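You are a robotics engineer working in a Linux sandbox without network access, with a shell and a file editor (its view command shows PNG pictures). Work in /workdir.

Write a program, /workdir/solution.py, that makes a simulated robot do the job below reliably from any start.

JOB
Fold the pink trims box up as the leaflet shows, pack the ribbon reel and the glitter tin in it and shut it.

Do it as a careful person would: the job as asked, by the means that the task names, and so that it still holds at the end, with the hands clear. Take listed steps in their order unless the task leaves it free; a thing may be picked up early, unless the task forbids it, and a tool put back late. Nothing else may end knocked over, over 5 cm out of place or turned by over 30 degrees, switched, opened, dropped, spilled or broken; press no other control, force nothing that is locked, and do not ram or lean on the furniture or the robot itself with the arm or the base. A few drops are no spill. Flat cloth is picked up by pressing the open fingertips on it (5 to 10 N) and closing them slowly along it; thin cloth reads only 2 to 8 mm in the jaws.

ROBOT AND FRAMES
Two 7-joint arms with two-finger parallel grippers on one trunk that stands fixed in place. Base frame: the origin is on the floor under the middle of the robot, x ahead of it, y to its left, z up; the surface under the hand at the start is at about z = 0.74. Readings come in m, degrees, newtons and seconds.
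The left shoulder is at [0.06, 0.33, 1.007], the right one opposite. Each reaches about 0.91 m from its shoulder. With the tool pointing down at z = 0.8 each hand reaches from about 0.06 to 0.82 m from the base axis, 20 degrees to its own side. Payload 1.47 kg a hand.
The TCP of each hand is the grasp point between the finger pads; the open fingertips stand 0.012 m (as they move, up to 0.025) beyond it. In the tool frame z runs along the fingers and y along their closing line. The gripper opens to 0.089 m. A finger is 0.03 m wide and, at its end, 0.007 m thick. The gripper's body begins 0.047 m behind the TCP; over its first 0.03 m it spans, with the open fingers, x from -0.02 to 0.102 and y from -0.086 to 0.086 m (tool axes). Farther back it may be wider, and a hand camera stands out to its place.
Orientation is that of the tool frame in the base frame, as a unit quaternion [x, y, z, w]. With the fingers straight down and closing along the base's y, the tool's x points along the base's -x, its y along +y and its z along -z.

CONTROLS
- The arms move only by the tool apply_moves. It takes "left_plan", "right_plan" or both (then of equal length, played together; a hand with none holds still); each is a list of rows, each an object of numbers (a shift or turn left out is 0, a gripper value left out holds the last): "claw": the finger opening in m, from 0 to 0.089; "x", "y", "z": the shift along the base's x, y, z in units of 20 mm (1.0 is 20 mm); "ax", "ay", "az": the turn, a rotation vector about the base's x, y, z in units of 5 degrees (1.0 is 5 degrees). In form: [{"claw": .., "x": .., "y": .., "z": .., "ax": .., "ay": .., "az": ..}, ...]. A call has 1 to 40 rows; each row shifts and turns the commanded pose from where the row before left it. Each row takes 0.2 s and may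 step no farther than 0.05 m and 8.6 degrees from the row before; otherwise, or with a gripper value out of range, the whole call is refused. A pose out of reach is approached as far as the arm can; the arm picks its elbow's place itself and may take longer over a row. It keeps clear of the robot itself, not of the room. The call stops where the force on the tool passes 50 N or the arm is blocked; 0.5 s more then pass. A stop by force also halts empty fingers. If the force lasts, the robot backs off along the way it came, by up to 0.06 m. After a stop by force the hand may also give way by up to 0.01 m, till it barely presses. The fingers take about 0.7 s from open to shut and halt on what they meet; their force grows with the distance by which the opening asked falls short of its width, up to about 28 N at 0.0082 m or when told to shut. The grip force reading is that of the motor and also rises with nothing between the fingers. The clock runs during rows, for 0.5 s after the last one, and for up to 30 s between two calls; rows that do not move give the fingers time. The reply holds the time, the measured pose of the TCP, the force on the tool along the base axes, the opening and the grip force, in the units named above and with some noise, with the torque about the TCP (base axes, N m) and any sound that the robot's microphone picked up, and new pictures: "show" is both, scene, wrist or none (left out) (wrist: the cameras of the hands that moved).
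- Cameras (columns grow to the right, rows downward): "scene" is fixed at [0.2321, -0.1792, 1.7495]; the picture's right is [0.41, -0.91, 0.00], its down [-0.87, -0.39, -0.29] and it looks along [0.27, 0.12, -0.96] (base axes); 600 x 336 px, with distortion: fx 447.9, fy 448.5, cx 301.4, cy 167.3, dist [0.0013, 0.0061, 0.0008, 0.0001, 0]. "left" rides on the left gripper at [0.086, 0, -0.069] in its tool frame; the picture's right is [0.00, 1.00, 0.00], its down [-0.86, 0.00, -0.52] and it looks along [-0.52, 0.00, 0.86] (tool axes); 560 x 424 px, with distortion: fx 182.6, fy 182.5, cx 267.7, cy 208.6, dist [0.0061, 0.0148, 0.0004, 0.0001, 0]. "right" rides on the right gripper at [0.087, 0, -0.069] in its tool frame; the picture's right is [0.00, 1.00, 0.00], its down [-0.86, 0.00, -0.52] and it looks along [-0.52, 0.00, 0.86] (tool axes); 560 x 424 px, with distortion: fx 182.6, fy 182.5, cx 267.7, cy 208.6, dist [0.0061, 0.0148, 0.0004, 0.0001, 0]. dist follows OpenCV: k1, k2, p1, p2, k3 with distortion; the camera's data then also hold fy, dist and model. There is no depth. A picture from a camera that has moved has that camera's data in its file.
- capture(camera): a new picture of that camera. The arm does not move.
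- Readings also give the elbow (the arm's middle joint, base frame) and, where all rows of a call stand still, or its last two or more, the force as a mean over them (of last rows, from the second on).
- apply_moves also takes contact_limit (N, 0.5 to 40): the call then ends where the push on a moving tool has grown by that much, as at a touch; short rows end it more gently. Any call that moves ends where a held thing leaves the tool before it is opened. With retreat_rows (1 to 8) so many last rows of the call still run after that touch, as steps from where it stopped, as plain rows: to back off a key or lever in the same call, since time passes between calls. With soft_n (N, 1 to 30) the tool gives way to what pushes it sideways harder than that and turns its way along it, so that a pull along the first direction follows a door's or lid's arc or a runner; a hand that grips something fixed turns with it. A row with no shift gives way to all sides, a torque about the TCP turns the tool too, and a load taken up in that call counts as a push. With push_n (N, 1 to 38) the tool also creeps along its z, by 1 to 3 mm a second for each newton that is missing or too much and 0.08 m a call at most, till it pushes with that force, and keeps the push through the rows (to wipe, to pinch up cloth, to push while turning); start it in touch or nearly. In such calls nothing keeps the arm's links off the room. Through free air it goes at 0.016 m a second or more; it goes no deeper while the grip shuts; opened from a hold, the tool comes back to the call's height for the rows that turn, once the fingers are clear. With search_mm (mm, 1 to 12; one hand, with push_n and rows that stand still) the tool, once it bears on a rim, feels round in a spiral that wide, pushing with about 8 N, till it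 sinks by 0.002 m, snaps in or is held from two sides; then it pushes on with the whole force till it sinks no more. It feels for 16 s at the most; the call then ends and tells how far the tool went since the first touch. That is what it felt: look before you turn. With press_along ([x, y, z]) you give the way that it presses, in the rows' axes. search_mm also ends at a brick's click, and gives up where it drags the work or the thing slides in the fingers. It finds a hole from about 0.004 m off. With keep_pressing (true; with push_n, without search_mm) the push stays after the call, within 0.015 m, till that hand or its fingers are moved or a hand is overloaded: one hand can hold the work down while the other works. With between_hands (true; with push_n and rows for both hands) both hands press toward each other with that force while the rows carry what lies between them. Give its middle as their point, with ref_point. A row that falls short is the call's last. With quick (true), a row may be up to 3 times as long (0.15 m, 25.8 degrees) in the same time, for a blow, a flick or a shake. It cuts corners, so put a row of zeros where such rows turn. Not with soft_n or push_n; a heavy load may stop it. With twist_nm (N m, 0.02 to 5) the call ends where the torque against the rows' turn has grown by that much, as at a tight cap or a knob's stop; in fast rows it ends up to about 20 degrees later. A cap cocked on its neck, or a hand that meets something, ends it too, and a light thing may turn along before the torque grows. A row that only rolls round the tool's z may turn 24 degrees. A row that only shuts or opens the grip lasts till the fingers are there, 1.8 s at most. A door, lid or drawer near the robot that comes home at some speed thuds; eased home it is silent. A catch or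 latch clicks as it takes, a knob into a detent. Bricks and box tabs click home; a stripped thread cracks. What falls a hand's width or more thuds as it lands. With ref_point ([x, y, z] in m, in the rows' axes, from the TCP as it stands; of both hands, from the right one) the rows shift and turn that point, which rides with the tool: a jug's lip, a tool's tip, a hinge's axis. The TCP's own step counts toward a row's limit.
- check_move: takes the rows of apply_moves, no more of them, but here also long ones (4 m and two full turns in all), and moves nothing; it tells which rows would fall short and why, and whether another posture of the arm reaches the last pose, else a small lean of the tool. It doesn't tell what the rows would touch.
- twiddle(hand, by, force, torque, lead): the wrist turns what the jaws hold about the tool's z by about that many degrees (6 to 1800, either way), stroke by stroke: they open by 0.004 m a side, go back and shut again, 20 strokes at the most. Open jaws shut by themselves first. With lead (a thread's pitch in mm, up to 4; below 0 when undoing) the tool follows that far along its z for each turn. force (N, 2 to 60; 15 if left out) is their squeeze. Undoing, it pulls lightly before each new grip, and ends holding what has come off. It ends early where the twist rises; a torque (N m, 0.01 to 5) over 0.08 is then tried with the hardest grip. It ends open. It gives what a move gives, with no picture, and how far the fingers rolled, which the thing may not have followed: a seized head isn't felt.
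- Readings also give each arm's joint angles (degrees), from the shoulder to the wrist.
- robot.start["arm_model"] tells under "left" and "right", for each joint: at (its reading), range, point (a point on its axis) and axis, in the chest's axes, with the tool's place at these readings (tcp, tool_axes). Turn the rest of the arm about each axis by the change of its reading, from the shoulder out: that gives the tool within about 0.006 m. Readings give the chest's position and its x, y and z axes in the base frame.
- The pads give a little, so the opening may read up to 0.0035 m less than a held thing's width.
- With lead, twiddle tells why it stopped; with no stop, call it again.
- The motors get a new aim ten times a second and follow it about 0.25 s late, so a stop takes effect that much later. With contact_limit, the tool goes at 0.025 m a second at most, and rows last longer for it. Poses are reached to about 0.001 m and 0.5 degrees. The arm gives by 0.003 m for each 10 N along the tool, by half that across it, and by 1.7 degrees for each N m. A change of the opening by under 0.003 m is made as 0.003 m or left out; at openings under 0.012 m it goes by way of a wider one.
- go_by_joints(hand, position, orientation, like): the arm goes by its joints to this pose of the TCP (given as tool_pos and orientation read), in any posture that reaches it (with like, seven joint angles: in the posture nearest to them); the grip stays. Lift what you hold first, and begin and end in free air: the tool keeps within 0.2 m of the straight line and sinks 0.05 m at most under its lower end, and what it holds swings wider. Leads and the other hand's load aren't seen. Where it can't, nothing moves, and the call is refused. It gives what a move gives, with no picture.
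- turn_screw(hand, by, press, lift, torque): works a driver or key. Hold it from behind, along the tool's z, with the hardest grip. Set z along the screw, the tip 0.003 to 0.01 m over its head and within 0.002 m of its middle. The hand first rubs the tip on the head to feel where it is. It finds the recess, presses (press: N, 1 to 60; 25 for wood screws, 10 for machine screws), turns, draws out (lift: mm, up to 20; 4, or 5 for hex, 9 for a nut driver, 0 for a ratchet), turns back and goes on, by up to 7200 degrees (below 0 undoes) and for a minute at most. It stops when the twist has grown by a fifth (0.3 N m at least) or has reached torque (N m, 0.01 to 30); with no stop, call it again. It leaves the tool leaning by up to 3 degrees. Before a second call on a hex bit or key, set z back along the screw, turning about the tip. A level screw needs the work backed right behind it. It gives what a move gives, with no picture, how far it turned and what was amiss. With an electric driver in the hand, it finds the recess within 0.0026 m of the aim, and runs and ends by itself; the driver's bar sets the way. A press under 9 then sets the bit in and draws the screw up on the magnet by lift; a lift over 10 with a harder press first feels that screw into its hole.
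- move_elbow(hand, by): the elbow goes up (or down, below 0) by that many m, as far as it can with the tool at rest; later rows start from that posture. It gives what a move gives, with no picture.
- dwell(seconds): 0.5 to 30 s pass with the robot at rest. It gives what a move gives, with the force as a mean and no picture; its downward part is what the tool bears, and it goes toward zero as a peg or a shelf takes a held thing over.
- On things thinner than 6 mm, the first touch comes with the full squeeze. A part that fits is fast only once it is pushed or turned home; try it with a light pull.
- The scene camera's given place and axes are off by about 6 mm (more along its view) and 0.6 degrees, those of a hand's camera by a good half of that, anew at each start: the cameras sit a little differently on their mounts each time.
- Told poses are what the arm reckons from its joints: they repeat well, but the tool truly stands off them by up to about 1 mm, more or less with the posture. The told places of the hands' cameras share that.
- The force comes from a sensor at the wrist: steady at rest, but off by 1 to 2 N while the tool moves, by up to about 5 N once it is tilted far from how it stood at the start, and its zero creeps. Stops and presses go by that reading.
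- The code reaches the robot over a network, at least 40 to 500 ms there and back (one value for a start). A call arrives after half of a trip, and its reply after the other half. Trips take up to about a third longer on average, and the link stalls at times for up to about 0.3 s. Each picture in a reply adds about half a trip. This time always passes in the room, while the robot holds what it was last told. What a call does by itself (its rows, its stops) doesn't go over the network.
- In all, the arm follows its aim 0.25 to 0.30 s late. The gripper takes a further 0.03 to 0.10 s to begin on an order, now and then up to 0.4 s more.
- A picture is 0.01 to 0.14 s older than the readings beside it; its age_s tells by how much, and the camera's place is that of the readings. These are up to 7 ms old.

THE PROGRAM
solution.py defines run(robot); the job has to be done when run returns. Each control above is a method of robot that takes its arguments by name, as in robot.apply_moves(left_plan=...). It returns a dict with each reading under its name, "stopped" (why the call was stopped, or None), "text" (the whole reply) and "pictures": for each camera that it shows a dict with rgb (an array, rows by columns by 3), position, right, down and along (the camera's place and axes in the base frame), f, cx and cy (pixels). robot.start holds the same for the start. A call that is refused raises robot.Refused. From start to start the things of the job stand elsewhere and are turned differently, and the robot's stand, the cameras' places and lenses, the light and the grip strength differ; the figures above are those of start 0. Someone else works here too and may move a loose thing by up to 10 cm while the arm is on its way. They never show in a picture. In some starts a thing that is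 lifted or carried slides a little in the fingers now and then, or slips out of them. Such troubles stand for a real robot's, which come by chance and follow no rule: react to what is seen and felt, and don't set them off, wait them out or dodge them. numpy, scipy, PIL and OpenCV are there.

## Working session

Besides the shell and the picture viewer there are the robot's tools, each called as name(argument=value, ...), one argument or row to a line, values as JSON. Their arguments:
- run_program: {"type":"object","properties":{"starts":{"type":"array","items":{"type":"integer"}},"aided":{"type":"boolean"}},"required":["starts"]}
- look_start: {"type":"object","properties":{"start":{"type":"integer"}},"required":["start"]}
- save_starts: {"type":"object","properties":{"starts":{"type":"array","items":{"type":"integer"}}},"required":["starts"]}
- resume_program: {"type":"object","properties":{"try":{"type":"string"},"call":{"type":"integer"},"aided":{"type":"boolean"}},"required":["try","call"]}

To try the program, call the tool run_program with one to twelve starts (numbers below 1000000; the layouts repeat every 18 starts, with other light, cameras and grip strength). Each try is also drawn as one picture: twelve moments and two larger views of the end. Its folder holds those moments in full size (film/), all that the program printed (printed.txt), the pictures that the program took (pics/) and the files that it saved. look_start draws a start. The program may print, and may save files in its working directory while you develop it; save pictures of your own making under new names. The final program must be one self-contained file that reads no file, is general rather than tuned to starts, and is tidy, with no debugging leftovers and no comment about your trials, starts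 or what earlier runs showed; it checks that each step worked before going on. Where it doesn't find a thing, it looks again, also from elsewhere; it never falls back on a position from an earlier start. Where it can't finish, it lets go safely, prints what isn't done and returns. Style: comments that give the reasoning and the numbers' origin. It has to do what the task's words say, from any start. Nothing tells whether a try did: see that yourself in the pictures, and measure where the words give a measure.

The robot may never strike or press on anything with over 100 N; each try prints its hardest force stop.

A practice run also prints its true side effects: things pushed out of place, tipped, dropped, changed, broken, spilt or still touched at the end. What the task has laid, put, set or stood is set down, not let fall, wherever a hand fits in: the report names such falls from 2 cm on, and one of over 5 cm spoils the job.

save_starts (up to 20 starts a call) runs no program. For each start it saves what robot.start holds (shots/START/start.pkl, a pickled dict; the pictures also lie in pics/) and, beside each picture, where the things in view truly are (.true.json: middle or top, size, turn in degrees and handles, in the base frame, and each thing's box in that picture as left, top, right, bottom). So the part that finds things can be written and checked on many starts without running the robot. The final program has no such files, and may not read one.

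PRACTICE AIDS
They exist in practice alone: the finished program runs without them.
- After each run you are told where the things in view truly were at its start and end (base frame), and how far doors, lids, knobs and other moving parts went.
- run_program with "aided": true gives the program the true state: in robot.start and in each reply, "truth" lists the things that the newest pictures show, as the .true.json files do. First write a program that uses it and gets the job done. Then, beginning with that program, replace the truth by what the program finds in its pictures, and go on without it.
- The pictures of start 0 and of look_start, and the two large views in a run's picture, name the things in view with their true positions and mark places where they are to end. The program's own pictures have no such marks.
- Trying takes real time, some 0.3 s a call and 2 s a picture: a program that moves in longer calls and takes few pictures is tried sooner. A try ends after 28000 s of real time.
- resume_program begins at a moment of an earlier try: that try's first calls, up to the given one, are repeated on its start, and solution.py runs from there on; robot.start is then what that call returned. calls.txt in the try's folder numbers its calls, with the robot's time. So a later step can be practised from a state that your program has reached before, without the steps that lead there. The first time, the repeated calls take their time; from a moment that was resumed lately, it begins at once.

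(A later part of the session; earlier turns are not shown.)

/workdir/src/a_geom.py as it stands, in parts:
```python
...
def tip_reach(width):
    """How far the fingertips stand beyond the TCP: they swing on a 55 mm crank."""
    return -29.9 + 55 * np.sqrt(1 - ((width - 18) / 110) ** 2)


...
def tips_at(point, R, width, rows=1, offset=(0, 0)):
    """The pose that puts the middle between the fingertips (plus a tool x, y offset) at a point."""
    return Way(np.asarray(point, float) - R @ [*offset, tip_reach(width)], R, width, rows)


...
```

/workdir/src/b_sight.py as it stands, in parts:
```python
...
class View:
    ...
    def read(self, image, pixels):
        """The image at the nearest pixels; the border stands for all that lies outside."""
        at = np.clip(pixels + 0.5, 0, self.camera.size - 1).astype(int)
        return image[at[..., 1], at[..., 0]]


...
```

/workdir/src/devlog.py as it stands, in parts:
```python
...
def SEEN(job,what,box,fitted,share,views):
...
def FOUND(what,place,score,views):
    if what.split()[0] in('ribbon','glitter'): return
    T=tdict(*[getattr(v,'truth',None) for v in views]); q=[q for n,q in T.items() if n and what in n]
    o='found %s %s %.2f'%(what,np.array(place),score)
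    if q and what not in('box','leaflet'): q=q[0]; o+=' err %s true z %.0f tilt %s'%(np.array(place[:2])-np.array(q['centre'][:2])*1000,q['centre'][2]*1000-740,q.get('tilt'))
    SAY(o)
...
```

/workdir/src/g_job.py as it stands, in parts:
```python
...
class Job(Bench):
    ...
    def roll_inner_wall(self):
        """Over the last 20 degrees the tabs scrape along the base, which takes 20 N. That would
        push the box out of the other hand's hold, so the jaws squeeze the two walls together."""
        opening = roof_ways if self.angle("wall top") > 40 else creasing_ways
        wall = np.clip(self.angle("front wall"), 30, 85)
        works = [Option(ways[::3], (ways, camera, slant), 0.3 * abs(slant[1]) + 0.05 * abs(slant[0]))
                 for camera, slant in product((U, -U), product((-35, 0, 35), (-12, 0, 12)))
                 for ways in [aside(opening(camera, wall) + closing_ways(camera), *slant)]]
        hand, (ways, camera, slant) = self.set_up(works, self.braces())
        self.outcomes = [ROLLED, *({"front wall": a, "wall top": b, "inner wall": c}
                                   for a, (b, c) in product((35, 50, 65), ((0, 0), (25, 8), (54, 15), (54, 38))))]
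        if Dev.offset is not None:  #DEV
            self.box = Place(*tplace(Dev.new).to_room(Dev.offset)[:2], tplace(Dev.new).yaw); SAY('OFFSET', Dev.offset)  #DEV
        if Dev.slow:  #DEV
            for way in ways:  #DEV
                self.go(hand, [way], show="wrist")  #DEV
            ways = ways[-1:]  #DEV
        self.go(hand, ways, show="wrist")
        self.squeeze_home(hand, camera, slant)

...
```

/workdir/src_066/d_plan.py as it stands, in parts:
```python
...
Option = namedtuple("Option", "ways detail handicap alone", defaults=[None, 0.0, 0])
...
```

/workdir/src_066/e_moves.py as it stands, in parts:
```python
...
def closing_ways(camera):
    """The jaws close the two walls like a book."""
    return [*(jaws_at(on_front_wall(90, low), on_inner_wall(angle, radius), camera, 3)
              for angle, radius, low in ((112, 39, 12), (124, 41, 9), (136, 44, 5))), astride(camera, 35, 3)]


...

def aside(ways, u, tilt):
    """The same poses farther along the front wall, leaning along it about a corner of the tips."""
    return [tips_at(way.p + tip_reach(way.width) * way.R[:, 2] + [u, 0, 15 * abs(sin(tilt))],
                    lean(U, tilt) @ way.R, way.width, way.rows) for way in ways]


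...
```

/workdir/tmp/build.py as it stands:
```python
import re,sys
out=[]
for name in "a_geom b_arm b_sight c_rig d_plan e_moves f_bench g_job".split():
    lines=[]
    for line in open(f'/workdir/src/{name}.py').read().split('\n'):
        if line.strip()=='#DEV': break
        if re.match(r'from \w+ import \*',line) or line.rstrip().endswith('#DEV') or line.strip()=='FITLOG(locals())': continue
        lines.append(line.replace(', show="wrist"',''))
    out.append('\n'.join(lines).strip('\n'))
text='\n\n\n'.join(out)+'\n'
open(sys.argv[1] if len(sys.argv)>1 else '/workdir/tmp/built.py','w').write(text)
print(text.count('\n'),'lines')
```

resume_program(
  try="069_start223",
  call=195,
  aided=true,
)

```text
start 223: the program ran to its end; ended at 545 s after 52 calls; force stops 0; side effects: none; picture: runs/072_start223/film.png
truly, at the start (base frame, m): pink trims box middle [0.526, -0.184, 0.741], turned -178.0 degrees; ribbon reel middle [0.478, 0.13, 0.755], turned 138.0 degrees; pink trims box inside top [0.526, -0.186, 0.743], turned -178.0 degrees; glitter tin middle [0.418, 0.063, 0.754], turned 138.0 degrees; pink trims box right side middle [0.408, -0.188, 0.741], turned to -0.0 degrees (shut 90.0, open 0.0); pink trims box right back ear middle [0.412, -0.286, 0.741], turned to 0.0 degrees (shut 90.0, open 0.0); pink trims box back wall middle [0.53, -0.282, 0.741], turned to -0.0 degrees (shut 90.0, open 0.0); pink trims box right front ear middle [0.405, -0.091, 0.741], turned to -0.0 degrees (shut 90.0, open 0.0); ribbon board middle [0.448, 0.096, 0.743], turned 138.0 degrees; pink trims box right lid wing middle [0.426, -0.382, 0.741], turned to 0.0 degrees (shut 90.0, open 0.0); pink trims box front wall middle [0.523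, -0.086, 0.741], turned to -0.0 degrees (shut 90.0, open 0.0); pink trims box lid middle [0.533, -0.375, 0.741], turned to 0.0 degrees (shut 90.0, open 0.0); pink trims box wall top middle [0.522, -0.056, 0.741], turned to -0.0 degrees (shut 90.0, open 0.0); pink trims box inner wall middle [0.521, -0.027, 0.741], turned to -0.0 degrees (shut 90.0, open 0.0); pink trims box left side middle [0.644, -0.18, 0.741], turned to -0.0 degrees (shut 90.0, open 0.0); pink trims box left back ear middle [0.648, -0.277, 0.741], turned to 0.0 degrees (shut 90.0, open 0.0)
truly, at the end (base frame, m): pink trims box middle [0.526, -0.188, 0.742], turned -178.0 degrees; ribbon reel middle [0.478, 0.13, 0.755], turned 138.0 degrees; pink trims box inside top [0.526, -0.19, 0.743], turned -178.0 degrees; glitter tin middle [0.418, 0.063, 0.754], turned 138.0 degrees; pink trims box right lid wing middle [0.427, -0.387, 0.742], turned to 0.4 degrees (shut 90.0, open 0.0); ribbon board middle [0.448, 0.096, 0.743], turned 138.0 degrees; pink trims box lid flap middle [0.537, -0.468, 0.742], turned to 0.0 degrees (shut 90.0, open 0.0); pink trims box lid middle [0.533, -0.379, 0.741], turned to 0.1 degrees (shut 90.0, open 0.0); pink trims box right back ear middle [0.46, -0.258, 0.774], turned to 92.4 degrees (shut 90.0, open 0.0)
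truly, parts that move: pink trims box right side turns from 90 (shut) to 0 (open) degrees: -0 at the start, -0 to 89.5 on the way, 76.9 at the end; pink trims box right back ear turns from 90 (shut) to 0 (open) degrees: 0 at the start, 0 to 92.8 on the way, 92.4 at the end; pink trims box back wall turns from 90 (shut) to 0 (open) degrees: -0 at the start, -1 to -0 on the way, -0.1 at the end; pink trims box right front ear turns from 90 (shut) to 0 (open) degrees: -0 at the start, -0 to 109.3 on the way, 78.5 at the end; pink trims box right lid wing turns from 90 (shut) to 0 (open) degrees: 0 at the start, 0 to 0.5 on the way, 0.4 at the end; pink trims box front wall turns from 90 (shut) to 0 (open) degrees: -0 at the start, -0 to 82 on the way, 48.6 at the end; pink trims box lid turns from 90 (shut) to 0 (open) degrees: 0 at the start, 0 to 0.1 on the way, 0.1 at the end; pink trims box wall top turns from 90 (shut) to 0 (open) degrees: -0 at the start, -0 to 88.7 on the way, 30.5 at the end
While trying to roll the inner wall over: the inner wall did not come home.
While trying to roll the inner wall over: the inner wall did not come home.
Stopped: dev stop. Not done: roll the inner wall over; press the tabs into their slots; fold up the right lid wing; fold up the left lid wing; fold up the lid flap; pack the ribbon reel; pack the glitter tin; shut the lid.
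```

```bash
cd /workdir && for r in 070 071 072; do grep -E "OFFSET|FW=|MISS" runs/${r}_start223/dev.txt | sed 's/[LR]BE=[0-9]* //g; s/ e\[[^]]*\]//; s/[LR]S=[0-9]* //g' | tr -s ' ' | cut -c1-120; echo; done
```

```text
#206 OFFSET [0.0, -4.0, 0]
#207 l tip[ 35.1 -48. 55.8] F[0.3 2. 1.4] w51 FW=83 IW=36 LFE=89 RFE=89 WT=80 box[-0.5 2. ]
#208 l tip[ 35.5 -55.5 8.6] F[0.3 1.8 0.4] w35 FW=89 IW=61 LFE=90 RFE=90 WT=94 box[-0.8 2.3]
#210 l tip[ 35.6 -67.2 9.4] F[-0.1 3.3 1. ] w10 FW=90 IW=108 LFE=90 RFE=90 WT=72 box[-0.5 1.1]
#212 l tip[ 34.4 -67.6 59.9] F[-0. -0.5 2. ] w0 FW=90 IW=99 LFE=90 RFE=90 WT=80 box[-0.9 4.2] :: heard: click, click sto
#221 survey 527 -186 -178.0 share 0.95/370 err[1.5 0.7] 0.3 | FW=88/90 WT=82/80 IW=97/99 RS=90/89 RBE=94/93 RFE=90/? LS=

#206 OFFSET [0.0, -6.0, 0]
#207 l tip[ 35.2 -47.9 55.5] F[0.6 1.3 1.9] w50 FW=84 IW=36 LFE=89 RFE=89 WT=80 box[-0.5 4.8]
#208 l tip[ 35.2 -55.4 9.5] F[-0.3 2. 2.2] w36 FW=89 IW=60 LFE=90 RFE=90 WT=97 box[-0.2 4.8]
#210 l tip[ 35.2 -66. 9.4] F[-0.2 4.1 2.1] w10 FW=90 IW=108 LFE=90 RFE=90 WT=72 box[-0.1 1.9]
#212 l tip[ 33.2 -67.8 59.2] F[ 0.2 -1.1 2.9] w0 FW=90 IW=100 LFE=90 RFE=90 WT=80 box[-0.1 6.7] :: heard: click, click s
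#221 survey 526 -186 -178.3 share 0.95/372 err[1.7 0.6] 0.3 | FW=88/90 WT=82/80 IW=97/100 RS=90/89 RBE=94/93 RFE=90/? LS

#206 OFFSET [0.0, 4.0, 0]
#207 l tip[ 35. -49.9 56. ] F[-0.7 -0.7 2.4] w51 FW=56 IW=27 LFE=87 RFE=83 WT=76 box[-0.3 -4.2]
#208 l tip[ 31.1 -58.3 18.1] F[ 1.2 -1.5 4.3] w40 FW=51 IW=29 LFE=96 RFE=104 WT=87 box[ 0.7 -0.2] :: stopped in row 21 (
#209 l tip[ 31. -56.2 16.6] F[-1. -5.6 12.2] w40 FW=53 IW=30 LFE=104 RFE=109 WT=86 box[0.8 0.3]
#211 l tip[ 31.6 -66.3 16.3] F[-2. 0.3 11. ] w40 FW=44 IW=30 LFE=87 RFE=93 WT=89 box[ 1.1 -0.2]
#212 MISS the inner wall did not come home
#221 survey 526 -189 -177.8 share 0.93/455 err[0.9 0.9] 0.2 | FW=45/48 WT=55/50 IW=17/18 RS=77/77 RBE=93/93 RFE=79/78 LS
#232 OFFSET [0.0, 4.0, 0]
#233 l tip[ 32.9 -49.7 49.9] F[ 2.9 -5. 13.2] w67 BW=-1 FW=72 IW=43 LFE=89 RFE=93 WT=51 tilt1 box[-3. 5.5]
#234 l tip[ 33.3 -55.6 11.6] F[ 1. -4.3 6.7] w50 FW=82 IW=114 LFE=92 RFE=89 WT=13 box[-0.6 -1.8]
#236 l tip[ 33.9 -63.7 11.1] F[-3. 4.9 2.3] w49 FW=82 IW=114 LFE=89 RFE=89 WT=13 box[ 1.6 -9.4]
#237 MISS the inner wall did not come home
#246 survey 525 -189 -177.7 share 0.92/463 err[0.6 0.3] 0.1 | FW=43/49 WT=53/30 IW=45/66 RS=76/77 RBE=93/92 RFE=80/78 LS
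```

```bash
cd /workdir && python - <<'E'
p='/workdir/src/e_moves.py'; s=open(p).read()
s=s.replace('''def aside(ways, u, tilt):
    """The same poses farther along the front wall, leaning along it about a corner of the tips."""
    return [tips_at(way.p + tip_reach(way.width) * way.R[:, 2] + [u, 0, 15 * abs(sin(tilt))],''','''def aside(ways, u, tilt, v=0):
    """The same poses shifted by u and v, leaning along the front wall about a corner of the tips."""
    return [tips_at(way.p + tip_reach(way.width) * way.R[:, 2] + [u, v, 15 * abs(sin(tilt))],''')
open(p,'w').write(s)
p='/workdir/src/g_job.py'; s=open(p).read()
s=s.replace('''        works = [Option(ways[::3], (ways, camera, slant)''','''        # The path keeps 3 mm to the front: too far back, the finger slips off the inner wall's edge.
        works = [Option(ways[::3], (ways, camera, slant)''')
s=s.replace("closing_ways(camera), *slant)]]","closing_ways(camera), *slant, v=-3)]]")
open(p,'w').write(s)
E
ls runs/072_start223/state; grep -c . runs/072_start223/calls.txt; head -3 runs/072_start223/calls.txt; tail -2 runs/072_start223/calls.txt
cat > solution.py <<'E'
import sys; sys.path.insert(0,'/workdir/src')
from g_job import *
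Dev.tries=2; Dev.stop='wing'
import os
q=open('/workdir/tmp/queue').read().split('\n'); open('/workdir/tmp/queue','w').write('\n'.join(q[1:]))
q=q[0].split(); Dev.resume=(q[0],int(q[1]))
Dev.offset=[*map(float,q[2:]),0]
E
printf '069_start223 195 0 -5\n072_start223 221 0 3\n072_start223 221 0 -3\n' > tmp/queue
```

```text
195.pkl
221.pkl
246.pkl
247
1 3.3 s go_by_joints
2 6.7 s go_by_joints
3 6.8 s capture
246 542.3 s capture
247 545.1 s go_by_joints
```

resume_program(
  try="069_start223",
  call=195,
  aided=true,
)

```text
start 223: the program ran to its end; ended at 494 s after 27 calls; force stops 0; side effects: none; picture: runs/073_start223/film.png
truly, at the start (base frame, m): pink trims box middle [0.526, -0.184, 0.741], turned -178.0 degrees; ribbon reel middle [0.478, 0.13, 0.755], turned 138.0 degrees; pink trims box inside top [0.526, -0.186, 0.743], turned -178.0 degrees; glitter tin middle [0.418, 0.063, 0.754], turned 138.0 degrees; pink trims box right side middle [0.408, -0.188, 0.741], turned to -0.0 degrees (shut 90.0, open 0.0); pink trims box right back ear middle [0.412, -0.286, 0.741], turned to 0.0 degrees (shut 90.0, open 0.0); pink trims box back wall middle [0.53, -0.282, 0.741], turned to -0.0 degrees (shut 90.0, open 0.0); pink trims box right front ear middle [0.405, -0.091, 0.741], turned to -0.0 degrees (shut 90.0, open 0.0); ribbon board middle [0.448, 0.096, 0.743], turned 138.0 degrees; pink trims box right lid wing middle [0.426, -0.382, 0.741], turned to 0.0 degrees (shut 90.0, open 0.0); pink trims box front wall middle [0.523, -0.086, 0.741], turned to -0.0 degrees (shut 90.0, open 0.0); pink trims box lid middle [0.533, -0.375, 0.741], turned to 0.0 degrees (shut 90.0, open 0.0); pink trims box wall top middle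 [0.522, -0.056, 0.741], turned to -0.0 degrees (shut 90.0, open 0.0); pink trims box inner wall middle [0.521, -0.027, 0.741], turned to -0.0 degrees (shut 90.0, open 0.0); pink trims box left side middle [0.644, -0.18, 0.741], turned to -0.0 degrees (shut 90.0, open 0.0); pink trims box left back ear middle [0.648, -0.277, 0.741], turned to 0.0 degrees (shut 90.0, open 0.0)
truly, at the end (base frame, m): pink trims box middle [0.528, -0.185, 0.742], turned -178.0 degrees; ribbon reel middle [0.478, 0.13, 0.755], turned 138.0 degrees; pink trims box inside top [0.528, -0.187, 0.743], turned -178.0 degrees; glitter tin middle [0.418, 0.063, 0.754], turned 138.0 degrees; pink trims box right lid wing middle [0.427, -0.382, 0.742], turned to 0.4 degrees (shut 90.0, open 0.0); ribbon board middle [0.448, 0.096, 0.743], turned 138.0 degrees; pink trims box lid flap middle [0.536, -0.465, 0.741], turned to -0.0 degrees (shut 90.0, open 0.0); pink trims box lid middle [0.534, -0.376, 0.741], turned to 0.1 degrees (shut 90.0, open 0.0); pink trims box right back ear middle [0.468, -0.254, 0.769], turned to 92.5 degrees (shut 90.0, open 0.0)
truly, parts that move: pink trims box right side turns from 90 (shut) to 0 (open) degrees: -0 at the start, -0 to 90 on the way, 88.8 at the end; pink trims box right back ear turns from 90 (shut) to 0 (open) degrees: 0 at the start, 0 to 92.8 on the way, 92.5 at the end; pink trims box back wall turns from 90 (shut) to 0 (open) degrees: -0 at the start, -0.5 to -0 on the way, -0.2 at the end; pink trims box right front ear turns from 90 (shut) to 0 (open) degrees: -0 at the start, -0 to 89.7 on the way, 89.6 at the end; pink trims box right lid wing turns from 90 (shut) to 0 (open) degrees: 0 at the start, 0 to 0.4 on the way, 0.4 at the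 end; pink trims box front wall turns from 90 (shut) to 0 (open) degrees: -0 at the start, -0 to 89.9 on the way, 89.6 at the end; pink trims box lid turns from 90 (shut) to 0 (open) degrees: 0 at the start, 0 to 0.1 on the way, 0.1 at the end; pink trims box wall top turns from 90 (shut) to 0 (open) degrees: -0 at the start, -0 to 96.5 on the way, 80.1 at the end
Stopped: dev stop. Not done: fold up the right lid wing; fold up the left lid wing; fold up the lid flap; pack the ribbon reel; pack the glitter tin; shut the lid.
```

resume_program(
  try="072_start223",
  call=221,
  aided=true,
)

```text
start 223: the program ran to its end; ended at 552 s after 28 calls; force stops 0; side effects: none; picture: runs/074_start223/film.png
truly, at the start (base frame, m): pink trims box middle [0.526, -0.184, 0.741], turned -178.0 degrees; ribbon reel middle [0.478, 0.13, 0.755], turned 138.0 degrees; pink trims box inside top [0.526, -0.186, 0.743], turned -178.0 degrees; glitter tin middle [0.418, 0.063, 0.754], turned 138.0 degrees; pink trims box right side middle [0.408, -0.188, 0.741], turned to -0.0 degrees (shut 90.0, open 0.0); pink trims box right back ear middle [0.412, -0.286, 0.741], turned to 0.0 degrees (shut 90.0, open 0.0); pink trims box back wall middle [0.53, -0.282, 0.741], turned to -0.0 degrees (shut 90.0, open 0.0); pink trims box right front ear middle [0.405, -0.091, 0.741], turned to -0.0 degrees (shut 90.0, open 0.0); ribbon board middle [0.448, 0.096, 0.743], turned 138.0 degrees; pink trims box right lid wing middle [0.426, -0.382, 0.741], turned to 0.0 degrees (shut 90.0, open 0.0); pink trims box front wall middle [0.523, -0.086, 0.741], turned to -0.0 degrees (shut 90.0, open 0.0); pink trims box lid middle [0.533, -0.375, 0.741], turned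 to 0.0 degrees (shut 90.0, open 0.0); pink trims box wall top middle [0.522, -0.056, 0.741], turned to -0.0 degrees (shut 90.0, open 0.0); pink trims box inner wall middle [0.521, -0.027, 0.741], turned to -0.0 degrees (shut 90.0, open 0.0); pink trims box left side middle [0.644, -0.18, 0.741], turned to -0.0 degrees (shut 90.0, open 0.0); pink trims box left back ear middle [0.648, -0.277, 0.741], turned to 0.0 degrees (shut 90.0, open 0.0)
truly, at the end (base frame, m): pink trims box middle [0.527, -0.188, 0.741], turned -178.0 degrees; ribbon reel middle [0.478, 0.13, 0.755], turned 138.0 degrees; pink trims box inside top [0.527, -0.19, 0.743], turned -178.0 degrees; glitter tin middle [0.418, 0.063, 0.754], turned 138.0 degrees; pink trims box right lid wing middle [0.427, -0.386, 0.742], turned to 0.4 degrees (shut 90.0, open 0.0); ribbon board middle [0.448, 0.096, 0.743], turned 138.0 degrees; pink trims box lid flap middle [0.537, -0.467, 0.742], turned to 0.0 degrees (shut 90.0, open 0.0); pink trims box lid middle [0.533, -0.379, 0.742], turned to 0.0 degrees (shut 90.0, open 0.0); pink trims box right back ear middle [0.467, -0.257, 0.768], turned to 92.6 degrees (shut 90.0, open 0.0)
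truly, parts that move: pink trims box right side turns from 90 (shut) to 0 (open) degrees: -0 at the start, -0 to 90 on the way, 89.7 at the end; pink trims box right back ear turns from 90 (shut) to 0 (open) degrees: 0 at the start, 0 to 92.8 on the way, 92.6 at the end; pink trims box back wall turns from 90 (shut) to 0 (open) degrees: -0 at the start, -0.7 to -0 on the way, 0 at the end; pink trims box right front ear turns from 90 (shut) to 0 (open) degrees: -0 at the start, -0 to 109.3 on the way, 89.6 at the end; pink trims box right lid wing turns from 90 (shut) to 0 (open) degrees: 0 at the start, 0 to 0.5 on the way, 0.4 at the end; pink trims box front wall turns from 90 (shut) to 0 (open) degrees: -0 at the start, -0 to 90.3 on the way, 89.5 at the end; pink trims box lid turns from 90 (shut) to 0 (open) degrees: 0 at the start, 0 to 0.1 on the way, 0 at the end; pink trims box wall top turns from 90 (shut) to 0 (open) degrees: -0 at the start, -0 to 96.5 on the way, 82.8 at the end
Stopped: dev stop. Not done: fold up the right lid wing; fold up the left lid wing; fold up the lid flap; pack the ribbon reel; pack the glitter tin; shut the lid.
```

resume_program(
  try="072_start223",
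  call=221,
  aided=true,
)

```text
start 223: the program ran to its end; ended at 549 s after 27 calls; force stops 0; side effects: none; picture: runs/075_start223/film.png
truly, at the start (base frame, m): pink trims box middle [0.526, -0.184, 0.741], turned -178.0 degrees; ribbon reel middle [0.478, 0.13, 0.755], turned 138.0 degrees; pink trims box inside top [0.526, -0.186, 0.743], turned -178.0 degrees; glitter tin middle [0.418, 0.063, 0.754], turned 138.0 degrees; pink trims box right side middle [0.408, -0.188, 0.741], turned to -0.0 degrees (shut 90.0, open 0.0); pink trims box right back ear middle [0.412, -0.286, 0.741], turned to 0.0 degrees (shut 90.0, open 0.0); pink trims box back wall middle [0.53, -0.282, 0.741], turned to -0.0 degrees (shut 90.0, open 0.0); pink trims box right front ear middle [0.405, -0.091, 0.741], turned to -0.0 degrees (shut 90.0, open 0.0); ribbon board middle [0.448, 0.096, 0.743], turned 138.0 degrees; pink trims box right lid wing middle [0.426, -0.382, 0.741], turned to 0.0 degrees (shut 90.0, open 0.0); pink trims box front wall middle [0.523, -0.086, 0.741], turned to -0.0 degrees (shut 90.0, open 0.0); pink trims box lid middle [0.533, -0.375, 0.741], turned to 0.0 degrees (shut 90.0, open 0.0); pink trims box wall top middle [0.522, -0.056, 0.741], turned to -0.0 degrees (shut 90.0, open 0.0); pink trims box inner wall middle [0.521, -0.027, 0.741], turned to -0.0 degrees (shut 90.0, open 0.0); pink trims box left side middle [0.644, -0.18, 0.741], turned to -0.0 degrees (shut 90.0, open 0.0); pink trims box left back ear middle [0.648, -0.277, 0.741], turned to 0.0 degrees (shut 90.0, open 0.0)
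truly, at the end (base frame, m): pink trims box middle [0.527, -0.188, 0.742], turned -178.0 degrees; ribbon reel middle [0.478, 0.13, 0.755], turned 138.0 degrees; pink trims box inside top [0.527, -0.189, 0.743], turned -178.0 degrees; glitter tin middle [0.418, 0.063, 0.754], turned 138.0 degrees; pink trims box right lid wing middle [0.428, -0.386, 0.742], turned to 0.4 degrees (shut 90.0, open 0.0); ribbon board middle [0.448, 0.096, 0.743], turned 138.0 degrees; pink trims box lid flap middle [0.539, -0.467, 0.741], turned to 0.0 degrees (shut 90.0, open 0.0); pink trims box lid middle [0.535, -0.379, 0.741], turned to 0.0 degrees (shut 90.0, open 0.0); pink trims box right back ear middle [0.468, -0.257, 0.768], turned to 92.6 degrees (shut 90.0, open 0.0)
truly, parts that move: pink trims box right side turns from 90 (shut) to 0 (open) degrees: -0 at the start, -0 to 89.8 on the way, 89.7 at the end; pink trims box right back ear turns from 90 (shut) to 0 (open) degrees: 0 at the start, 0 to 92.6 on the way, 92.6 at the end; pink trims box back wall turns from 90 (shut) to 0 (open) degrees: -0 at the start, -0.2 to 0.2 on the way, -0 at the end; pink trims box right front ear turns from 90 (shut) to 0 (open) degrees: -0 at the start, -0 to 89.6 on the way, 89.6 at the end; pink trims box right lid wing turns from 90 (shut) to 0 (open) degrees: 0 at the start, 0 to 0.5 on the way, 0.4 at the end; pink trims box front wall turns from 90 (shut) to 0 (open) degrees: -0 at the start, -0 to 89.9 on the way, 89.5 at the end; pink trims box lid turns from 90 (shut) to 0 (open) degrees: 0 at the start, 0 to 0.1 on the way, 0 at the end; pink trims box wall top turns from 90 (shut) to 0 (open) degrees: -0 at the start, -0 to 94.3 on the way, 81.4 at the end
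Stopped: dev stop. Not done: fold up the right lid wing; fold up the left lid wing; fold up the lid flap; pack the ribbon reel; pack the glitter tin; shut the lid.
```

```bash
cd /workdir && for r in 073 074 075; do grep -E "OFFSET|FW=|MISS" runs/${r}_start223/dev.txt | sed 's/[LR]BE=[0-9]* //g; s/ e\[[^]]*\]//; s/[LR]S=[0-9]* //g' | tr -s ' ' | cut -c1-120; echo; done
```

```text
#206 OFFSET [0.0, -5.0, 0]
#207 l tip[ 35.1 -51.1 55.9] F[0.5 1.2 1.5] w51 FW=84 IW=36 LFE=89 RFE=89 WT=81 box[-0.6 3.8]
#208 l tip[ 35. -58.4 9.6] F[0.9 1.9 2.3] w35 FW=89 IW=61 LFE=90 RFE=90 WT=96 box[-0.5 3.5]
#210 l tip[ 35.2 -66.3 9.4] F[0.2 4.2 2.2] w9 FW=90 IW=109 LFE=90 RFE=90 WT=71 box[-0.3 1.7]
#212 l tip[ 34.3 -67.6 59.7] F[ 0.6 -1.1 2. ] w0 FW=90 IW=99 LFE=90 RFE=90 WT=80 box[-0.6 5.7] :: heard: click, click st
#221 survey 527 -186 -178.2 share 0.95/371 err[1.4 0.8] 0.3 | FW=88/90 WT=82/80 IW=97/99 RS=90/89 RBE=94/92 RFE=90/? LS=

#232 OFFSET [0.0, 3.0, 0]
#233 l tip[ -0.1 -50.9 42.7] F[-0.3 0.7 1.7] w60 FW=90 IW=28 LFE=107 RFE=90 WT=57 box[-0.1 -2.1] :: stopped in row 40 (l
#234 l tip[ -0.1 -58.3 5.3] F[0.4 1. 2. ] w35 FW=89 IW=55 LFE=90 RFE=90 WT=96 box[ 0.4 -2.9] :: stopped in row 20 (left 
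#235 l tip[ -0.1 -58.2 5.3] F[0.1 0.8 0.3] w35 FW=89 IW=54 LFE=90 RFE=90 WT=96 box[ 0.4 -2.9]
#237 l tip[ -0.7 -69.3 4.8] F[-0.6 -2.2 0.1] w9 FW=90 IW=108 LFE=90 RFE=90 WT=72 box[ 0.3 -1.7]
#239 l tip[ -0.9 -67.4 57.3] F[ 0.3 -0.2 1.3] w0 FW=90 IW=96 LFE=90 RFE=90 WT=83 box[-0.1 -2.1] :: heard: click, click s
#248 survey 526 -188 -177.9 share 0.94/370 err[0.7 0.7] 0.1 | FW=88/90 WT=82/83 IW=97/96 RS=90/90 RBE=93/93 RFE=90/? LS=

#232 OFFSET [0.0, -3.0, 0]
#233 l tip[ -0.2 -48.1 46.1] F[0.4 3.7 7.3] w61 FW=84 IW=33 LFE=101 RFE=89 WT=54 box[-0.3 3.3]
#234 l tip[ 0.3 -57.5 5.8] F[-0.7 2.8 0.3] w36 FW=89 IW=61 LFE=90 RFE=90 WT=94 box[0.3 1.7]
#236 l tip[ 0.1 -67.1 5.5] F[-0.1 4.5 0. ] w10 FW=90 IW=108 LFE=90 RFE=90 WT=72 box[ 0.2 -0. ]
#238 l tip[ -1.3 -67.2 57.1] F[ 0.1 -0.3 1.5] w0 FW=90 IW=98 LFE=90 RFE=90 WT=81 box[-0.3 3.2] :: heard: click, click st
#247 survey 527 -188 -177.7 share 0.95/372 err[0.2 0.8] -0.1 | FW=87/90 WT=82/81 IW=97/98 RS=90/90 RBE=93/93 RFE=90/? LS
```

```bash
cd /workdir && rm -rf src_075 && cp -r src src_075 && python tmp/build.py solution.py && (python -m pyflakes solution.py 2>&1 | head); python - <<'E'
import re,ast
s=open('/workdir/solution.py').read(); t=ast.parse(s)
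names=set()
for n in ast.walk(t):
    if isinstance(n,(ast.FunctionDef,ast.ClassDef)): names.add(n.name)
    if isinstance(n,ast.Name) and isinstance(n.ctx,ast.Store): names.add(n.id)
    if isinstance(n,ast.Attribute) and isinstance(n.ctx,ast.Store): names.add(n.attr)
print([n for n in names if len(re.findall(r'\b%s\b'%n,s))<2])
print([l for l in s.split('\n') if re.search(r'Dev|SAY|LOG|SEEN|FOUND|show=',l)])
print(max(map(len,s.split('\n'))), sum(len(l)>120 for l in s.split('\n')))
E
python -c "import solution"
```

```text
1837 lines
python3.13: No module named pyflakes
['run']
[]
133 4
```

run_program(
  starts=[306,307,308,309,310,311,312,313,314,315,316,317],
)

```text
start 306: the program did not end by itself; ended at 579 s after 269 calls; force stops 0; side effects: none; picture: runs/076_start306/film.png
truly, at the start (base frame, m): pink trims box middle [0.537, -0.191, 0.741], turned 168.0 degrees; ribbon reel middle [0.443, 0.145, 0.755], turned -130.0 degrees; pink trims box inside top [0.536, -0.193, 0.743], turned 168.0 degrees; glitter tin middle [0.512, 0.087, 0.754], turned -130.0 degrees; pink trims box back wall middle [0.516, -0.287, 0.741], turned to -0.0 degrees (shut 90.0, open 0.0); pink trims box lid middle [0.496, -0.378, 0.741], turned to 0.0 degrees (shut 90.0, open 0.0); pink trims box right back ear middle [0.401, -0.261, 0.741], turned to 0.0 degrees (shut 90.0, open 0.0); pink trims box right lid wing middle [0.391, -0.358, 0.741], turned to 0.0 degrees (shut 90.0, open 0.0); ribbon board middle [0.477, 0.116, 0.743], turned -130.0 degrees; pink trims box left lid wing middle [0.6, -0.404, 0.741], turned to 0.0 degrees (shut 90.0, open 0.0); pink trims box left back ear middle [0.631, -0.312, 0.741], turned to 0.0 degrees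 (shut 90.0, open 0.0); pink trims box lid flap middle [0.477, -0.465, 0.741], turned to 0.0 degrees (shut 90.0, open 0.0); pink trims box right side middle [0.421, -0.166, 0.741], turned to -0.0 degrees (shut 90.0, open 0.0); pink trims box left side middle [0.652, -0.216, 0.741], turned to -0.0 degrees (shut 90.0, open 0.0); pink trims box right front ear middle [0.442, -0.071, 0.741], turned to -0.0 degrees (shut 90.0, open 0.0); pink trims box inner wall middle [0.57, -0.037, 0.741], turned to -0.0 degrees (shut 90.0, open 0.0)
truly, at the end (base frame, m): pink trims box middle [0.49, -0.059, 0.742], turned 180.0 degrees; ribbon reel middle [0.443, 0.145, 0.755], turned -130.0 degrees; pink trims box inside top [0.49, -0.061, 0.743], turned 180.0 degrees; glitter tin middle [0.512, 0.087, 0.754], turned -130.0 degrees; pink trims box right back ear middle [0.427, -0.126, 0.768], turned to 92.9 degrees (shut 90.0, open 0.0); pink trims box wall top middle [0.49, 0.009, 0.795], turned to 82.6 degrees (shut 90.0, open 0.0); pink trims box left back ear middle [0.552, -0.127, 0.768], turned to 92.2 degrees (shut 90.0, open 0.0); pink trims box right side middle [0.398, -0.059, 0.768], turned to 89.4 degrees (shut 90.0, open 0.0); pink trims box left side middle [0.581, -0.059, 0.768], turned to 89.8 degrees (shut 90.0, open 0.0); pink trims box inner wall middle [0.49, 0.005, 0.769], turned to 96.6 degrees (shut 90.0, open 0.0); pink trims box back wall middle [0.49, -0.158, 0.742], turned to -0.0 degrees (shut 90.0, open 0.0); pink trims box front wall middle [0.49, 0.012, 0.768], turned to 89.5 degrees (shut 90.0, open 0.0); pink trims box left front ear middle [0.552, 0.009, 0.768], turned to 89.6 degrees (shut 90.0, open 0.0); pink trims box lid middle [0.49, -0.251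, 0.741], turned to 0.0 degrees (shut 90.0, open 0.0); pink trims box right lid wing middle [0.383, -0.254, 0.742], turned to 0.1 degrees (shut 90.0, open 0.0); pink trims box left lid wing middle [0.596, -0.254, 0.742], turned to 0.3 degrees (shut 90.0, open 0.0)
truly, parts that move: pink trims box back wall turns from 90 (shut) to 0 (open) degrees: -0 at the start, -0.1 to 0.2 on the way, -0 at the end; pink trims box lid turns from 90 (shut) to 0 (open) degrees: 0 at the start, -0.2 to 0.1 on the way, 0 at the end; pink trims box right back ear turns from 90 (shut) to 0 (open) degrees: 0 at the start, 0 to 161.3 on the way, 92.9 at the end; pink trims box right lid wing turns from 90 (shut) to 0 (open) degrees: 0 at the start, 0 to 0.1 on the way, 0.1 at the end; pink trims box left lid wing turns from 90 (shut) to 0 (open) degrees: 0 at the start, 0 to 0.3 on the way, 0.3 at the end; pink trims box left back ear turns from 90 (shut) to 0 (open) degrees: 0 at the start, 0 to 159.9 on the way, 92.2 at the end; pink trims box lid flap turns from 90 (shut) to 0 (open) degrees: 0 at the start, 0 to 0.2 on the way, 0.2 at the end; pink trims box right side turns from 90 (shut) to 0 (open) degrees: -0 at the start, -0 to 127.1 on the way, 89.4 at the end
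While trying to fold up the right lid wing: the left arm found no way: it found no way there; nothing moved.

start 307: the program ran to its end; ended at 1338 s after 616 calls; force stops 0; side effects: none; picture: runs/076_start307/film.png
truly, at the start (base frame, m): pink trims box middle [0.593, -0.159, 0.741], turned 144.0 degrees; ribbon reel middle [0.617, 0.14, 0.755], turned 53.0 degrees; pink trims box inside top [0.592, -0.16, 0.743], turned 144.0 degrees; glitter tin middle [0.545, 0.194, 0.754], turned 53.0 degrees; ribbon board middle [0.581, 0.167, 0.743], turned 53.0 degrees; pink trims box right back ear middle [0.441, -0.169, 0.741], turned to 0.0 degrees (shut 90.0, open 0.0); pink trims box right lid wing middle [0.393, -0.253, 0.741], turned to 0.0 degrees (shut 90.0, open 0.0); pink trims box right side middle [0.498, -0.089, 0.741], turned to -0.0 degrees (shut 90.0, open 0.0); pink trims box back wall middle [0.536, -0.238, 0.741], turned to -0.0 degrees (shut 90.0, open 0.0); pink trims box right front ear middle [0.555, -0.011, 0.741], turned to -0.0 degrees (shut 90.0, open 0.0); pink trims box lid middle [0.481, -0.314, 0.741], turned to -0.0 degrees (shut 90.0, open 0.0); pink trims box lid flap middle [0.429, -0.385, 0.741], turned to 0.0 degrees (shut 90.0, open 0.0); pink trims box left back ear middle [0.632, -0.307, 0.741], turned to 0.0 degrees (shut 90.0, open 0.0); pink trims box left lid wing middle [0.566, -0.379, 0.741], turned to 0.0 degrees (shut 90.0, open 0.0); pink trims box front wall middle [0.651, -0.079, 0.741], turned to -0.0 degrees (shut 90.0, open 0.0); pink trims box inner wall middle [0.686, -0.031, 0.741], turned to -0.0 degrees (shut 90.0, open 0.0)
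truly, at the end (base frame, m): pink trims box middle [0.603, -0.05, 0.741], turned -162.0 degrees; ribbon reel middle [0.637, -0.033, 0.752], turned 89.0 degrees; pink trims box inside top [0.604, -0.051, 0.743], turned -162.0 degrees; glitter tin middle [0.563, -0.054, 0.751], turned 90.0 degrees; ribbon board middle [0.581, 0.167, 0.743], turned 53.0 degrees
truly, parts that move: pink trims box right back ear turns from 90 (shut) to 0 (open) degrees: 0 at the start, 0 to 160.9 on the way, 89.4 at the end; pink trims box right lid wing turns from 90 (shut) to 0 (open) degrees: 0 at the start, 0 to 172 on the way, 91.9 at the end; pink trims box right side turns from 90 (shut) to 0 (open) degrees: -0 at the start, -0 to 126.3 on the way, 89.7 at the end; pink trims box back wall turns from 90 (shut) to 0 (open) degrees: -0 at the start, -0.3 to 90.5 on the way, 46.2 at the end; pink trims box right front ear turns from 90 (shut) to 0 (open) degrees: -0 at the start, -0 to 143.6 on the way, 89.6 at the end; pink trims box lid turns from 90 (shut) to 0 (open) degrees: -0 at the start, -0.1 to 75.1 on the way, 40.4 at the end; pink trims box lid flap turns from 90 (shut) to 0 (open) degrees: 0 at the start, 0 to 129.5 on the way, 77.1 at the end; pink trims box left back ear turns from 90 (shut) to 0 (open) degrees: 0 at the start, 0 to 160.8 on the way, 89.3 at the end
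While trying to shut the lid: the lid met something on its way down.
While trying to shut the lid: the flap or a wing landed on a wall.
While trying to shut the lid: the flap or a wing landed on a wall.
While trying to shut the lid: the flap or a wing landed on a wall.
While trying to shut the lid: the flap or a wing landed on a wall.
While trying to shut the lid: the flap or a wing landed on a wall.
Stopped: 6 attempts to shut the lid failed. Not done: shut the lid.

start 308: the program ran to its end; ended at 804 s after 342 calls; force stops 3, the hardest at 60 N; side effects: none; picture: runs/076_start308/film.png
truly, at the start (base frame, m): pink trims box middle [0.459, -0.156, 0.741], turned 169.0 degrees; ribbon reel middle [0.476, 0.114, 0.755], turned -115.0 degrees; pink trims box inside top [0.458, -0.157, 0.743], turned 169.0 degrees; glitter tin middle [0.557, 0.076, 0.754], turned -115.0 degrees; pink trims box back wall middle [0.44, -0.252, 0.741], turned to -0.0 degrees (shut 90.0, open 0.0); pink trims box right side middle [0.343, -0.133, 0.741], turned to -0.0 degrees (shut 90.0, open 0.0); ribbon board middle [0.517, 0.095, 0.743], turned -115.0 degrees; pink trims box right back ear middle [0.325, -0.229, 0.741], turned to 0.0 degrees (shut 90.0, open 0.0); pink trims box front wall middle [0.477, -0.059, 0.741], turned to -0.0 degrees (shut 90.0, open 0.0); pink trims box left side middle [0.575, -0.178, 0.741], turned to -0.0 degrees (shut 90.0, open 0.0); pink trims box right front ear middle [0.361, -0.038, 0.741], turned to -0.0 degrees (shut 90.0, open 0.0); pink trims box wall top middle [0.483, -0.03, 0.741], turned to -0.0 degrees (shut 90.0, open 0.0); pink trims box left back ear middle [0.556, -0.273, 0.741], turned to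 0.0 degrees (shut 90.0, open 0.0); pink trims box lid middle [0.423, -0.343, 0.741], turned to 0.0 degrees (shut 90.0, open 0.0); pink trims box inner wall middle [0.488, -0.001, 0.741], turned to -0.0 degrees (shut 90.0, open 0.0); pink trims box right lid wing middle [0.317, -0.327, 0.741], turned to 0.0 degrees (shut 90.0, open 0.0)
truly, at the end (base frame, m): pink trims box middle [0.454, -0.159, 0.742], turned 171.0 degrees; ribbon reel middle [0.476, 0.114, 0.755], turned -115.0 degrees; pink trims box inside top [0.454, -0.16, 0.743], turned 171.0 degrees; glitter tin middle [0.557, 0.076, 0.754], turned -115.0 degrees; pink trims box lid flap middle [0.412, -0.435, 0.741], turned to 0.0 degrees (shut 90.0, open 0.0); pink trims box right lid wing middle [0.319, -0.335, 0.742], turned to 0.3 degrees (shut 90.0, open 0.0); pink trims box lid middle [0.425, -0.348, 0.741], turned to 0.0 degrees (shut 90.0, open 0.0); ribbon board middle [0.517, 0.095, 0.743], turned -115.0 degrees; pink trims box left lid wing middle [0.53, -0.367, 0.742], turned to 1.4 degrees (shut 90.0, open 0.0); pink trims box right back ear middle [0.375, -0.215, 0.774], turned to 91.6 degrees (shut 90.0, open 0.0); pink trims box back wall middle [0.439, -0.256, 0.742], turned to -0.0 degrees (shut 90.0, open 0.0)
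truly, parts that move: pink trims box back wall turns from 90 (shut) to 0 (open) degrees: -0 at the start, -0.6 to 1.4 on the way, -0 at the end; pink trims box right side turns from 90 (shut) to 0 (open) degrees: -0 at the start, -0 to 128 on the way, 76 at the end; pink trims box right back ear turns from 90 (shut) to 0 (open) degrees: 0 at the start, 0 to 159.1 on the way, 91.6 at the end; pink trims box front wall turns from 90 (shut) to 0 (open) degrees: -0 at the start, -0 to 91.4 on the way, 52.1 at the end; pink trims box left side turns from 90 (shut) to 0 (open) degrees: -0 at the start, -0 to 131.7 on the way, 78.5 at the end; pink trims box right front ear turns from 90 (shut) to 0 (open) degrees: -0 at the start, -0 to 134.1 on the way, 77.2 at the end; pink trims box wall top turns from 90 (shut) to 0 (open) degrees: -0 at the start, -5.8 to 26.6 on the way, 4.8 at the end; pink trims box left back ear turns from 90 (shut) to 0 (open) degrees: 0 at the start, 0 to 159.9 on the way, 92.4 at the end
While trying to roll the inner wall over: the inner wall did not come home.
While trying to roll the inner wall over: the inner wall did not come home.
While trying to roll the inner wall over: the left hand was stopped: stopped in row 20 (left hand): the force on the tool passed its limit at 57 N (the readings are from after the stop); the commanded pose is now the measured one.
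While trying to roll the inner wall over: the left hand was stopped: stopped in row 17 (left hand): the force on the tool passed its limit at 60 N (the readings are from after the stop); the commanded pose is now the measured one.
While trying to roll the inner wall over: the left hand was stopped: stopped in row 20 (left hand): the force on the tool passed its limit at 58 N (the readings are from after the stop); the commanded pose is now the measured one.
Stopped: 6 attempts to roll the inner wall over failed. Not done: roll the inner wall over; press the tabs into their slots; fold up the right lid wing; fold up the left lid wing; fold up the lid flap; pack the ribbon reel; pack the glitter tin; shut the lid.

start 309: the program did not end by itself; ended at 593 s after 238 calls; force stops 0; side effects: none; picture: runs/076_start309/film.png
truly, at the start (base frame, m): pink trims box middle [0.529, -0.085, 0.741], turned -147.0 degrees; ribbon reel middle [0.619, 0.218, 0.755], turned 68.0 degrees; pink trims box inside top [0.53, -0.086, 0.743], turned -147.0 degrees; glitter tin middle [0.535, 0.252, 0.754], turned 68.0 degrees; pink trims box right side middle [0.429, -0.149, 0.741], turned to -0.0 degrees (shut 90.0, open 0.0); ribbon board middle [0.577, 0.235, 0.743], turned 68.0 degrees; pink trims box right back ear middle [0.482, -0.231, 0.741], turned to 0.0 degrees (shut 90.0, open 0.0); pink trims box right front ear middle [0.377, -0.066, 0.741], turned to -0.0 degrees (shut 90.0, open 0.0); pink trims box back wall middle [0.582, -0.168, 0.741], turned to -0.0 degrees (shut 90.0, open 0.0); pink trims box front wall middle [0.476, -0.002, 0.741], turned to -0.0 degrees (shut 90.0, open 0.0); pink trims box right lid wing middle [0.544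, -0.306, 0.741], turned to 0.0 degrees (shut 90.0, open 0.0); pink trims box wall top middle [0.46, 0.023, 0.741], turned to -0.0 degrees (shut 90.0, open 0.0); pink trims box inner wall middle [0.444, 0.048, 0.741], turned to -0.0 degrees (shut 90.0, open 0.0); pink trims box left front ear middle [0.575, 0.061, 0.741], turned to -0.0 degrees (shut 90.0, open 0.0); pink trims box lid middle [0.632, -0.246, 0.741], turned to 0.0 degrees (shut 90.0, open 0.0); pink trims box left side middle [0.628, -0.021, 0.741], turned to -0.0 degrees (shut 90.0, open 0.0)
truly, at the end (base frame, m): pink trims box middle [0.529, 0.03, 0.742], turned -180.0 degrees; ribbon reel middle [0.619, 0.218, 0.755], turned 68.0 degrees; pink trims box inside top [0.529, 0.028, 0.743], turned -180.0 degrees; glitter tin middle [0.535, 0.252, 0.754], turned 68.0 degrees; pink trims box right back ear middle [0.466, -0.041, 0.768], turned to 86.3 degrees (shut 90.0, open 0.0); pink trims box wall top middle [0.529, 0.098, 0.795], turned to 82.8 degrees (shut 90.0, open 0.0); pink trims box left back ear middle [0.592, -0.037, 0.769], turned to 92.4 degrees (shut 90.0, open 0.0); pink trims box right side middle [0.437, 0.03, 0.768], turned to 89.7 degrees (shut 90.0, open 0.0); pink trims box left side middle [0.621, 0.03, 0.768], turned to 88.9 degrees (shut 90.0, open 0.0); pink trims box inner wall middle [0.529, 0.094, 0.769], turned to 96.3 degrees (shut 90.0, open 0.0); pink trims box back wall middle [0.529, -0.069, 0.741], turned to -0.0 degrees (shut 90.0, open 0.0); pink trims box front wall middle [0.529, 0.101, 0.768], turned to 89.5 degrees (shut 90.0, open 0.0); pink trims box left front ear middle [0.591, 0.098, 0.769], turned to 89.6 degrees (shut 90.0, open 0.0); pink trims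 box lid middle [0.529, -0.162, 0.741], turned to 0.0 degrees (shut 90.0, open 0.0); pink trims box right lid wing middle [0.422, -0.165, 0.742], turned to 0.3 degrees (shut 90.0, open 0.0); pink trims box left lid wing middle [0.636, -0.165, 0.742], turned to 0.3 degrees (shut 90.0, open 0.0)
truly, parts that move: pink trims box right side turns from 90 (shut) to 0 (open) degrees: -0 at the start, -0 to 130.1 on the way, 89.7 at the end; pink trims box right back ear turns from 90 (shut) to 0 (open) degrees: 0 at the start, 0 to 149.1 on the way, 86.3 at the end; pink trims box right front ear turns from 90 (shut) to 0 (open) degrees: -0 at the start, -0 to 134.9 on the way, 89.6 at the end; pink trims box back wall turns from 90 (shut) to 0 (open) degrees: -0 at the start, -1.2 to 0.1 on the way, -0 at the end; pink trims box front wall turns from 90 (shut) to 0 (open) degrees: -0 at the start, -0 to 89.9 on the way, 89.5 at the end; pink trims box right lid wing turns from 90 (shut) to 0 (open) degrees: 0 at the start, 0 to 0.3 on the way, 0.3 at the end; pink trims box wall top turns from 90 (shut) to 0 (open) degrees: -0 at the start, -0 to 97 on the way, 82.8 at the end; pink trims box inner wall turns from 90 (shut) to 0 (open) degrees: -0 at the start, -0 to 108.9 on the way, 96.3 at the end

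start 310: the program ran to its end; ended at 1168 s after 479 calls; force stops 0; side effects: none; picture: runs/076_start310/film.png
truly, at the start (base frame, m): pink trims box middle [0.578, -0.284, 0.741], turned 177.0 degrees; ribbon reel middle [0.566, 0.013, 0.755], turned 99.0 degrees; pink trims box inside top [0.578, -0.286, 0.743], turned 177.0 degrees; glitter tin middle [0.477, -0.001, 0.754], turned 99.0 degrees; pink trims box right lid wing middle [0.461, -0.473, 0.741], turned to 0.0 degrees (shut 90.0, open 0.0); pink trims box right back ear middle [0.455, -0.376, 0.741], turned to 0.0 degrees (shut 90.0, open 0.0); ribbon board middle [0.521, 0.006, 0.743], turned 99.0 degrees; pink trims box lid middle [0.568, -0.475, 0.741], turned to 0.0 degrees (shut 90.0, open 0.0); pink trims box back wall middle [0.573, -0.382, 0.741], turned to -0.0 degrees (shut 90.0, open 0.0); pink trims box lid flap middle [0.564, -0.563, 0.741], turned to 0.0 degrees (shut 90.0, open 0.0); pink trims box right side middle [0.46, -0.278, 0.741], turned to -0.0 degrees (shut 90.0, open 0.0); pink trims box inner wall middle [0.585, -0.127, 0.741], turned to -0.0 degrees (shut 90.0, open 0.0); pink trims box left lid wing middle [0.675, -0.483, 0.741], turned to 0.0 degrees (shut 90.0, open 0.0); pink trims box right front ear middle [0.465, -0.181, 0.741], turned to -0.0 degrees (shut 90.0, open 0.0); pink trims box left back ear middle [0.691, -0.387, 0.741], turned to 0.0 degrees (shut 90.0, open 0.0); pink trims box wall top middle [0.584, -0.156, 0.741], turned to -0.0 degrees (shut 90.0, open 0.0)
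truly, at the end (base frame, m): pink trims box middle [0.531, -0.184, 0.741], turned 179.0 degrees
truly, parts that move: pink trims box right lid wing turns from 90 (shut) to 0 (open) degrees: 0 at the start, 0 to 172 on the way, 98.6 at the end; pink trims box right back ear turns from 90 (shut) to 0 (open) degrees: 0 at the start, 0 to 158.5 on the way, 91.3 at the end; pink trims box lid turns from 90 (shut) to 0 (open) degrees: 0 at the start, -0.1 to 93.3 on the way, 93.3 at the end; pink trims box back wall turns from 90 (shut) to 0 (open) degrees: -0 at the start, -0.3 to 90.5 on the way, 87.9 at the end; pink trims box lid flap turns from 90 (shut) to 0 (open) degrees: 0 at the start, 0 to 130.4 on the way, 86.6 at the end; pink trims box right side turns from 90 (shut) to 0 (open) degrees: -0 at the start, -0 to 128.9 on the way, 89.7 at the end; pink trims box inner wall turns from 90 (shut) to 0 (open) degrees: -0 at the start, -0 to 108.8 on the way, 97.4 at the end; pink trims box left lid wing turns from 90 (shut) to 0 (open) degrees: 0 at the start, 0 to 172 on the way, 98.9 at the end
The box is folded, packed and shut.

start 311: the program ran to its end; ended at 1229 s after 530 calls; force stops 0; side effects: none; picture: runs/076_start311/film.png
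truly, at the start (base frame, m): pink trims box middle [0.46, -0.197, 0.741], turned -34.0 degrees; ribbon reel middle [0.433, 0.257, 0.755], turned -150.0 degrees; pink trims box inside top [0.461, -0.196, 0.743], turned -34.0 degrees; glitter tin middle [0.478, 0.179, 0.754], turned -150.0 degrees; ribbon board middle [0.456, 0.218, 0.743], turned -150.0 degrees; pink trims box front wall middle [0.405, -0.278, 0.741], turned to -0.0 degrees (shut 90.0, open 0.0); pink trims box left side middle [0.362, -0.131, 0.741], turned to -0.0 degrees (shut 90.0, open 0.0); pink trims box wall top middle [0.388, -0.303, 0.741], turned to -0.0 degrees (shut 90.0, open 0.0); pink trims box left front ear middle [0.308, -0.212, 0.741], turned to -0.0 degrees (shut 90.0, open 0.0); pink trims box back wall middle [0.515, -0.116, 0.741], turned to -0.0 degrees (shut 90.0, open 0.0); pink trims box inner wall middle [0.372, -0.328, 0.741], turned to 0.0 degrees (shut 90.0, open 0.0); pink trims box left back ear middle [0.417, -0.05, 0.741], turned to 0.0 degrees (shut 90.0, open 0.0); pink trims box right side middle [0.558, -0.263, 0.741], turned to -0.0 degrees (shut 90.0, open 0.0); pink trims box right front ear middle [0.503, -0.344, 0.741], turned to -0.0 degrees (shut 90.0, open 0.0); pink trims box right back ear middle [0.613, -0.182, 0.741], turned to 0.0 degrees (shut 90.0, open 0.0); pink trims box left lid wing middle [0.48, 0.024, 0.741], turned to 0.0 degrees (shut 90.0, open 0.0)
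truly, at the end (base frame, m): pink trims box middle [0.438, -0.138, 0.741], turned -39.0 degrees; ribbon reel middle [0.467, -0.164, 0.752], turned -152.0 degrees; ribbon board middle [0.456, 0.218, 0.743], turned -150.0 degrees; pink trims box wall top middle [0.394, -0.191, 0.795], turned to 82.6 degrees (shut 90.0, open 0.0)
truly, parts that move: pink trims box front wall turns from 90 (shut) to 0 (open) degrees: -0 at the start, -0 to 89.9 on the way, 89.5 at the end; pink trims box left side turns from 90 (shut) to 0 (open) degrees: -0 at the start, -0 to 130.2 on the way, 89.7 at the end; pink trims box wall top turns from 90 (shut) to 0 (open) degrees: -0 at the start, -0 to 96.6 on the way, 82.6 at the end; pink trims box left front ear turns from 90 (shut) to 0 (open) degrees: -0 at the start, -0 to 135.9 on the way, 89.6 at the end; pink trims box back wall turns from 90 (shut) to 0 (open) degrees: -0 at the start, -0.3 to 90.6 on the way, 87.8 at the end; pink trims box inner wall turns from 90 (shut) to 0 (open) degrees: 0 at the start, 0 to 108.5 on the way, 96.6 at the end; pink trims box left back ear turns from 90 (shut) to 0 (open) degrees: 0 at the start, 0 to 161.3 on the way, 89.5 at the end; pink trims box right side turns from 90 (shut) to 0 (open) degrees: -0 at the start, -0 to 131.3 on the way, 89.8 at the end
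While trying to shut the lid: the lid met something on its way down.
While trying to shut the lid: the right hand was stopped: out of reach.
The box is folded, packed and shut.

start 312: the program ran to its end; ended at 1010 s after 449 calls; force stops 0; side effects: none; picture: runs/076_start312/film.png
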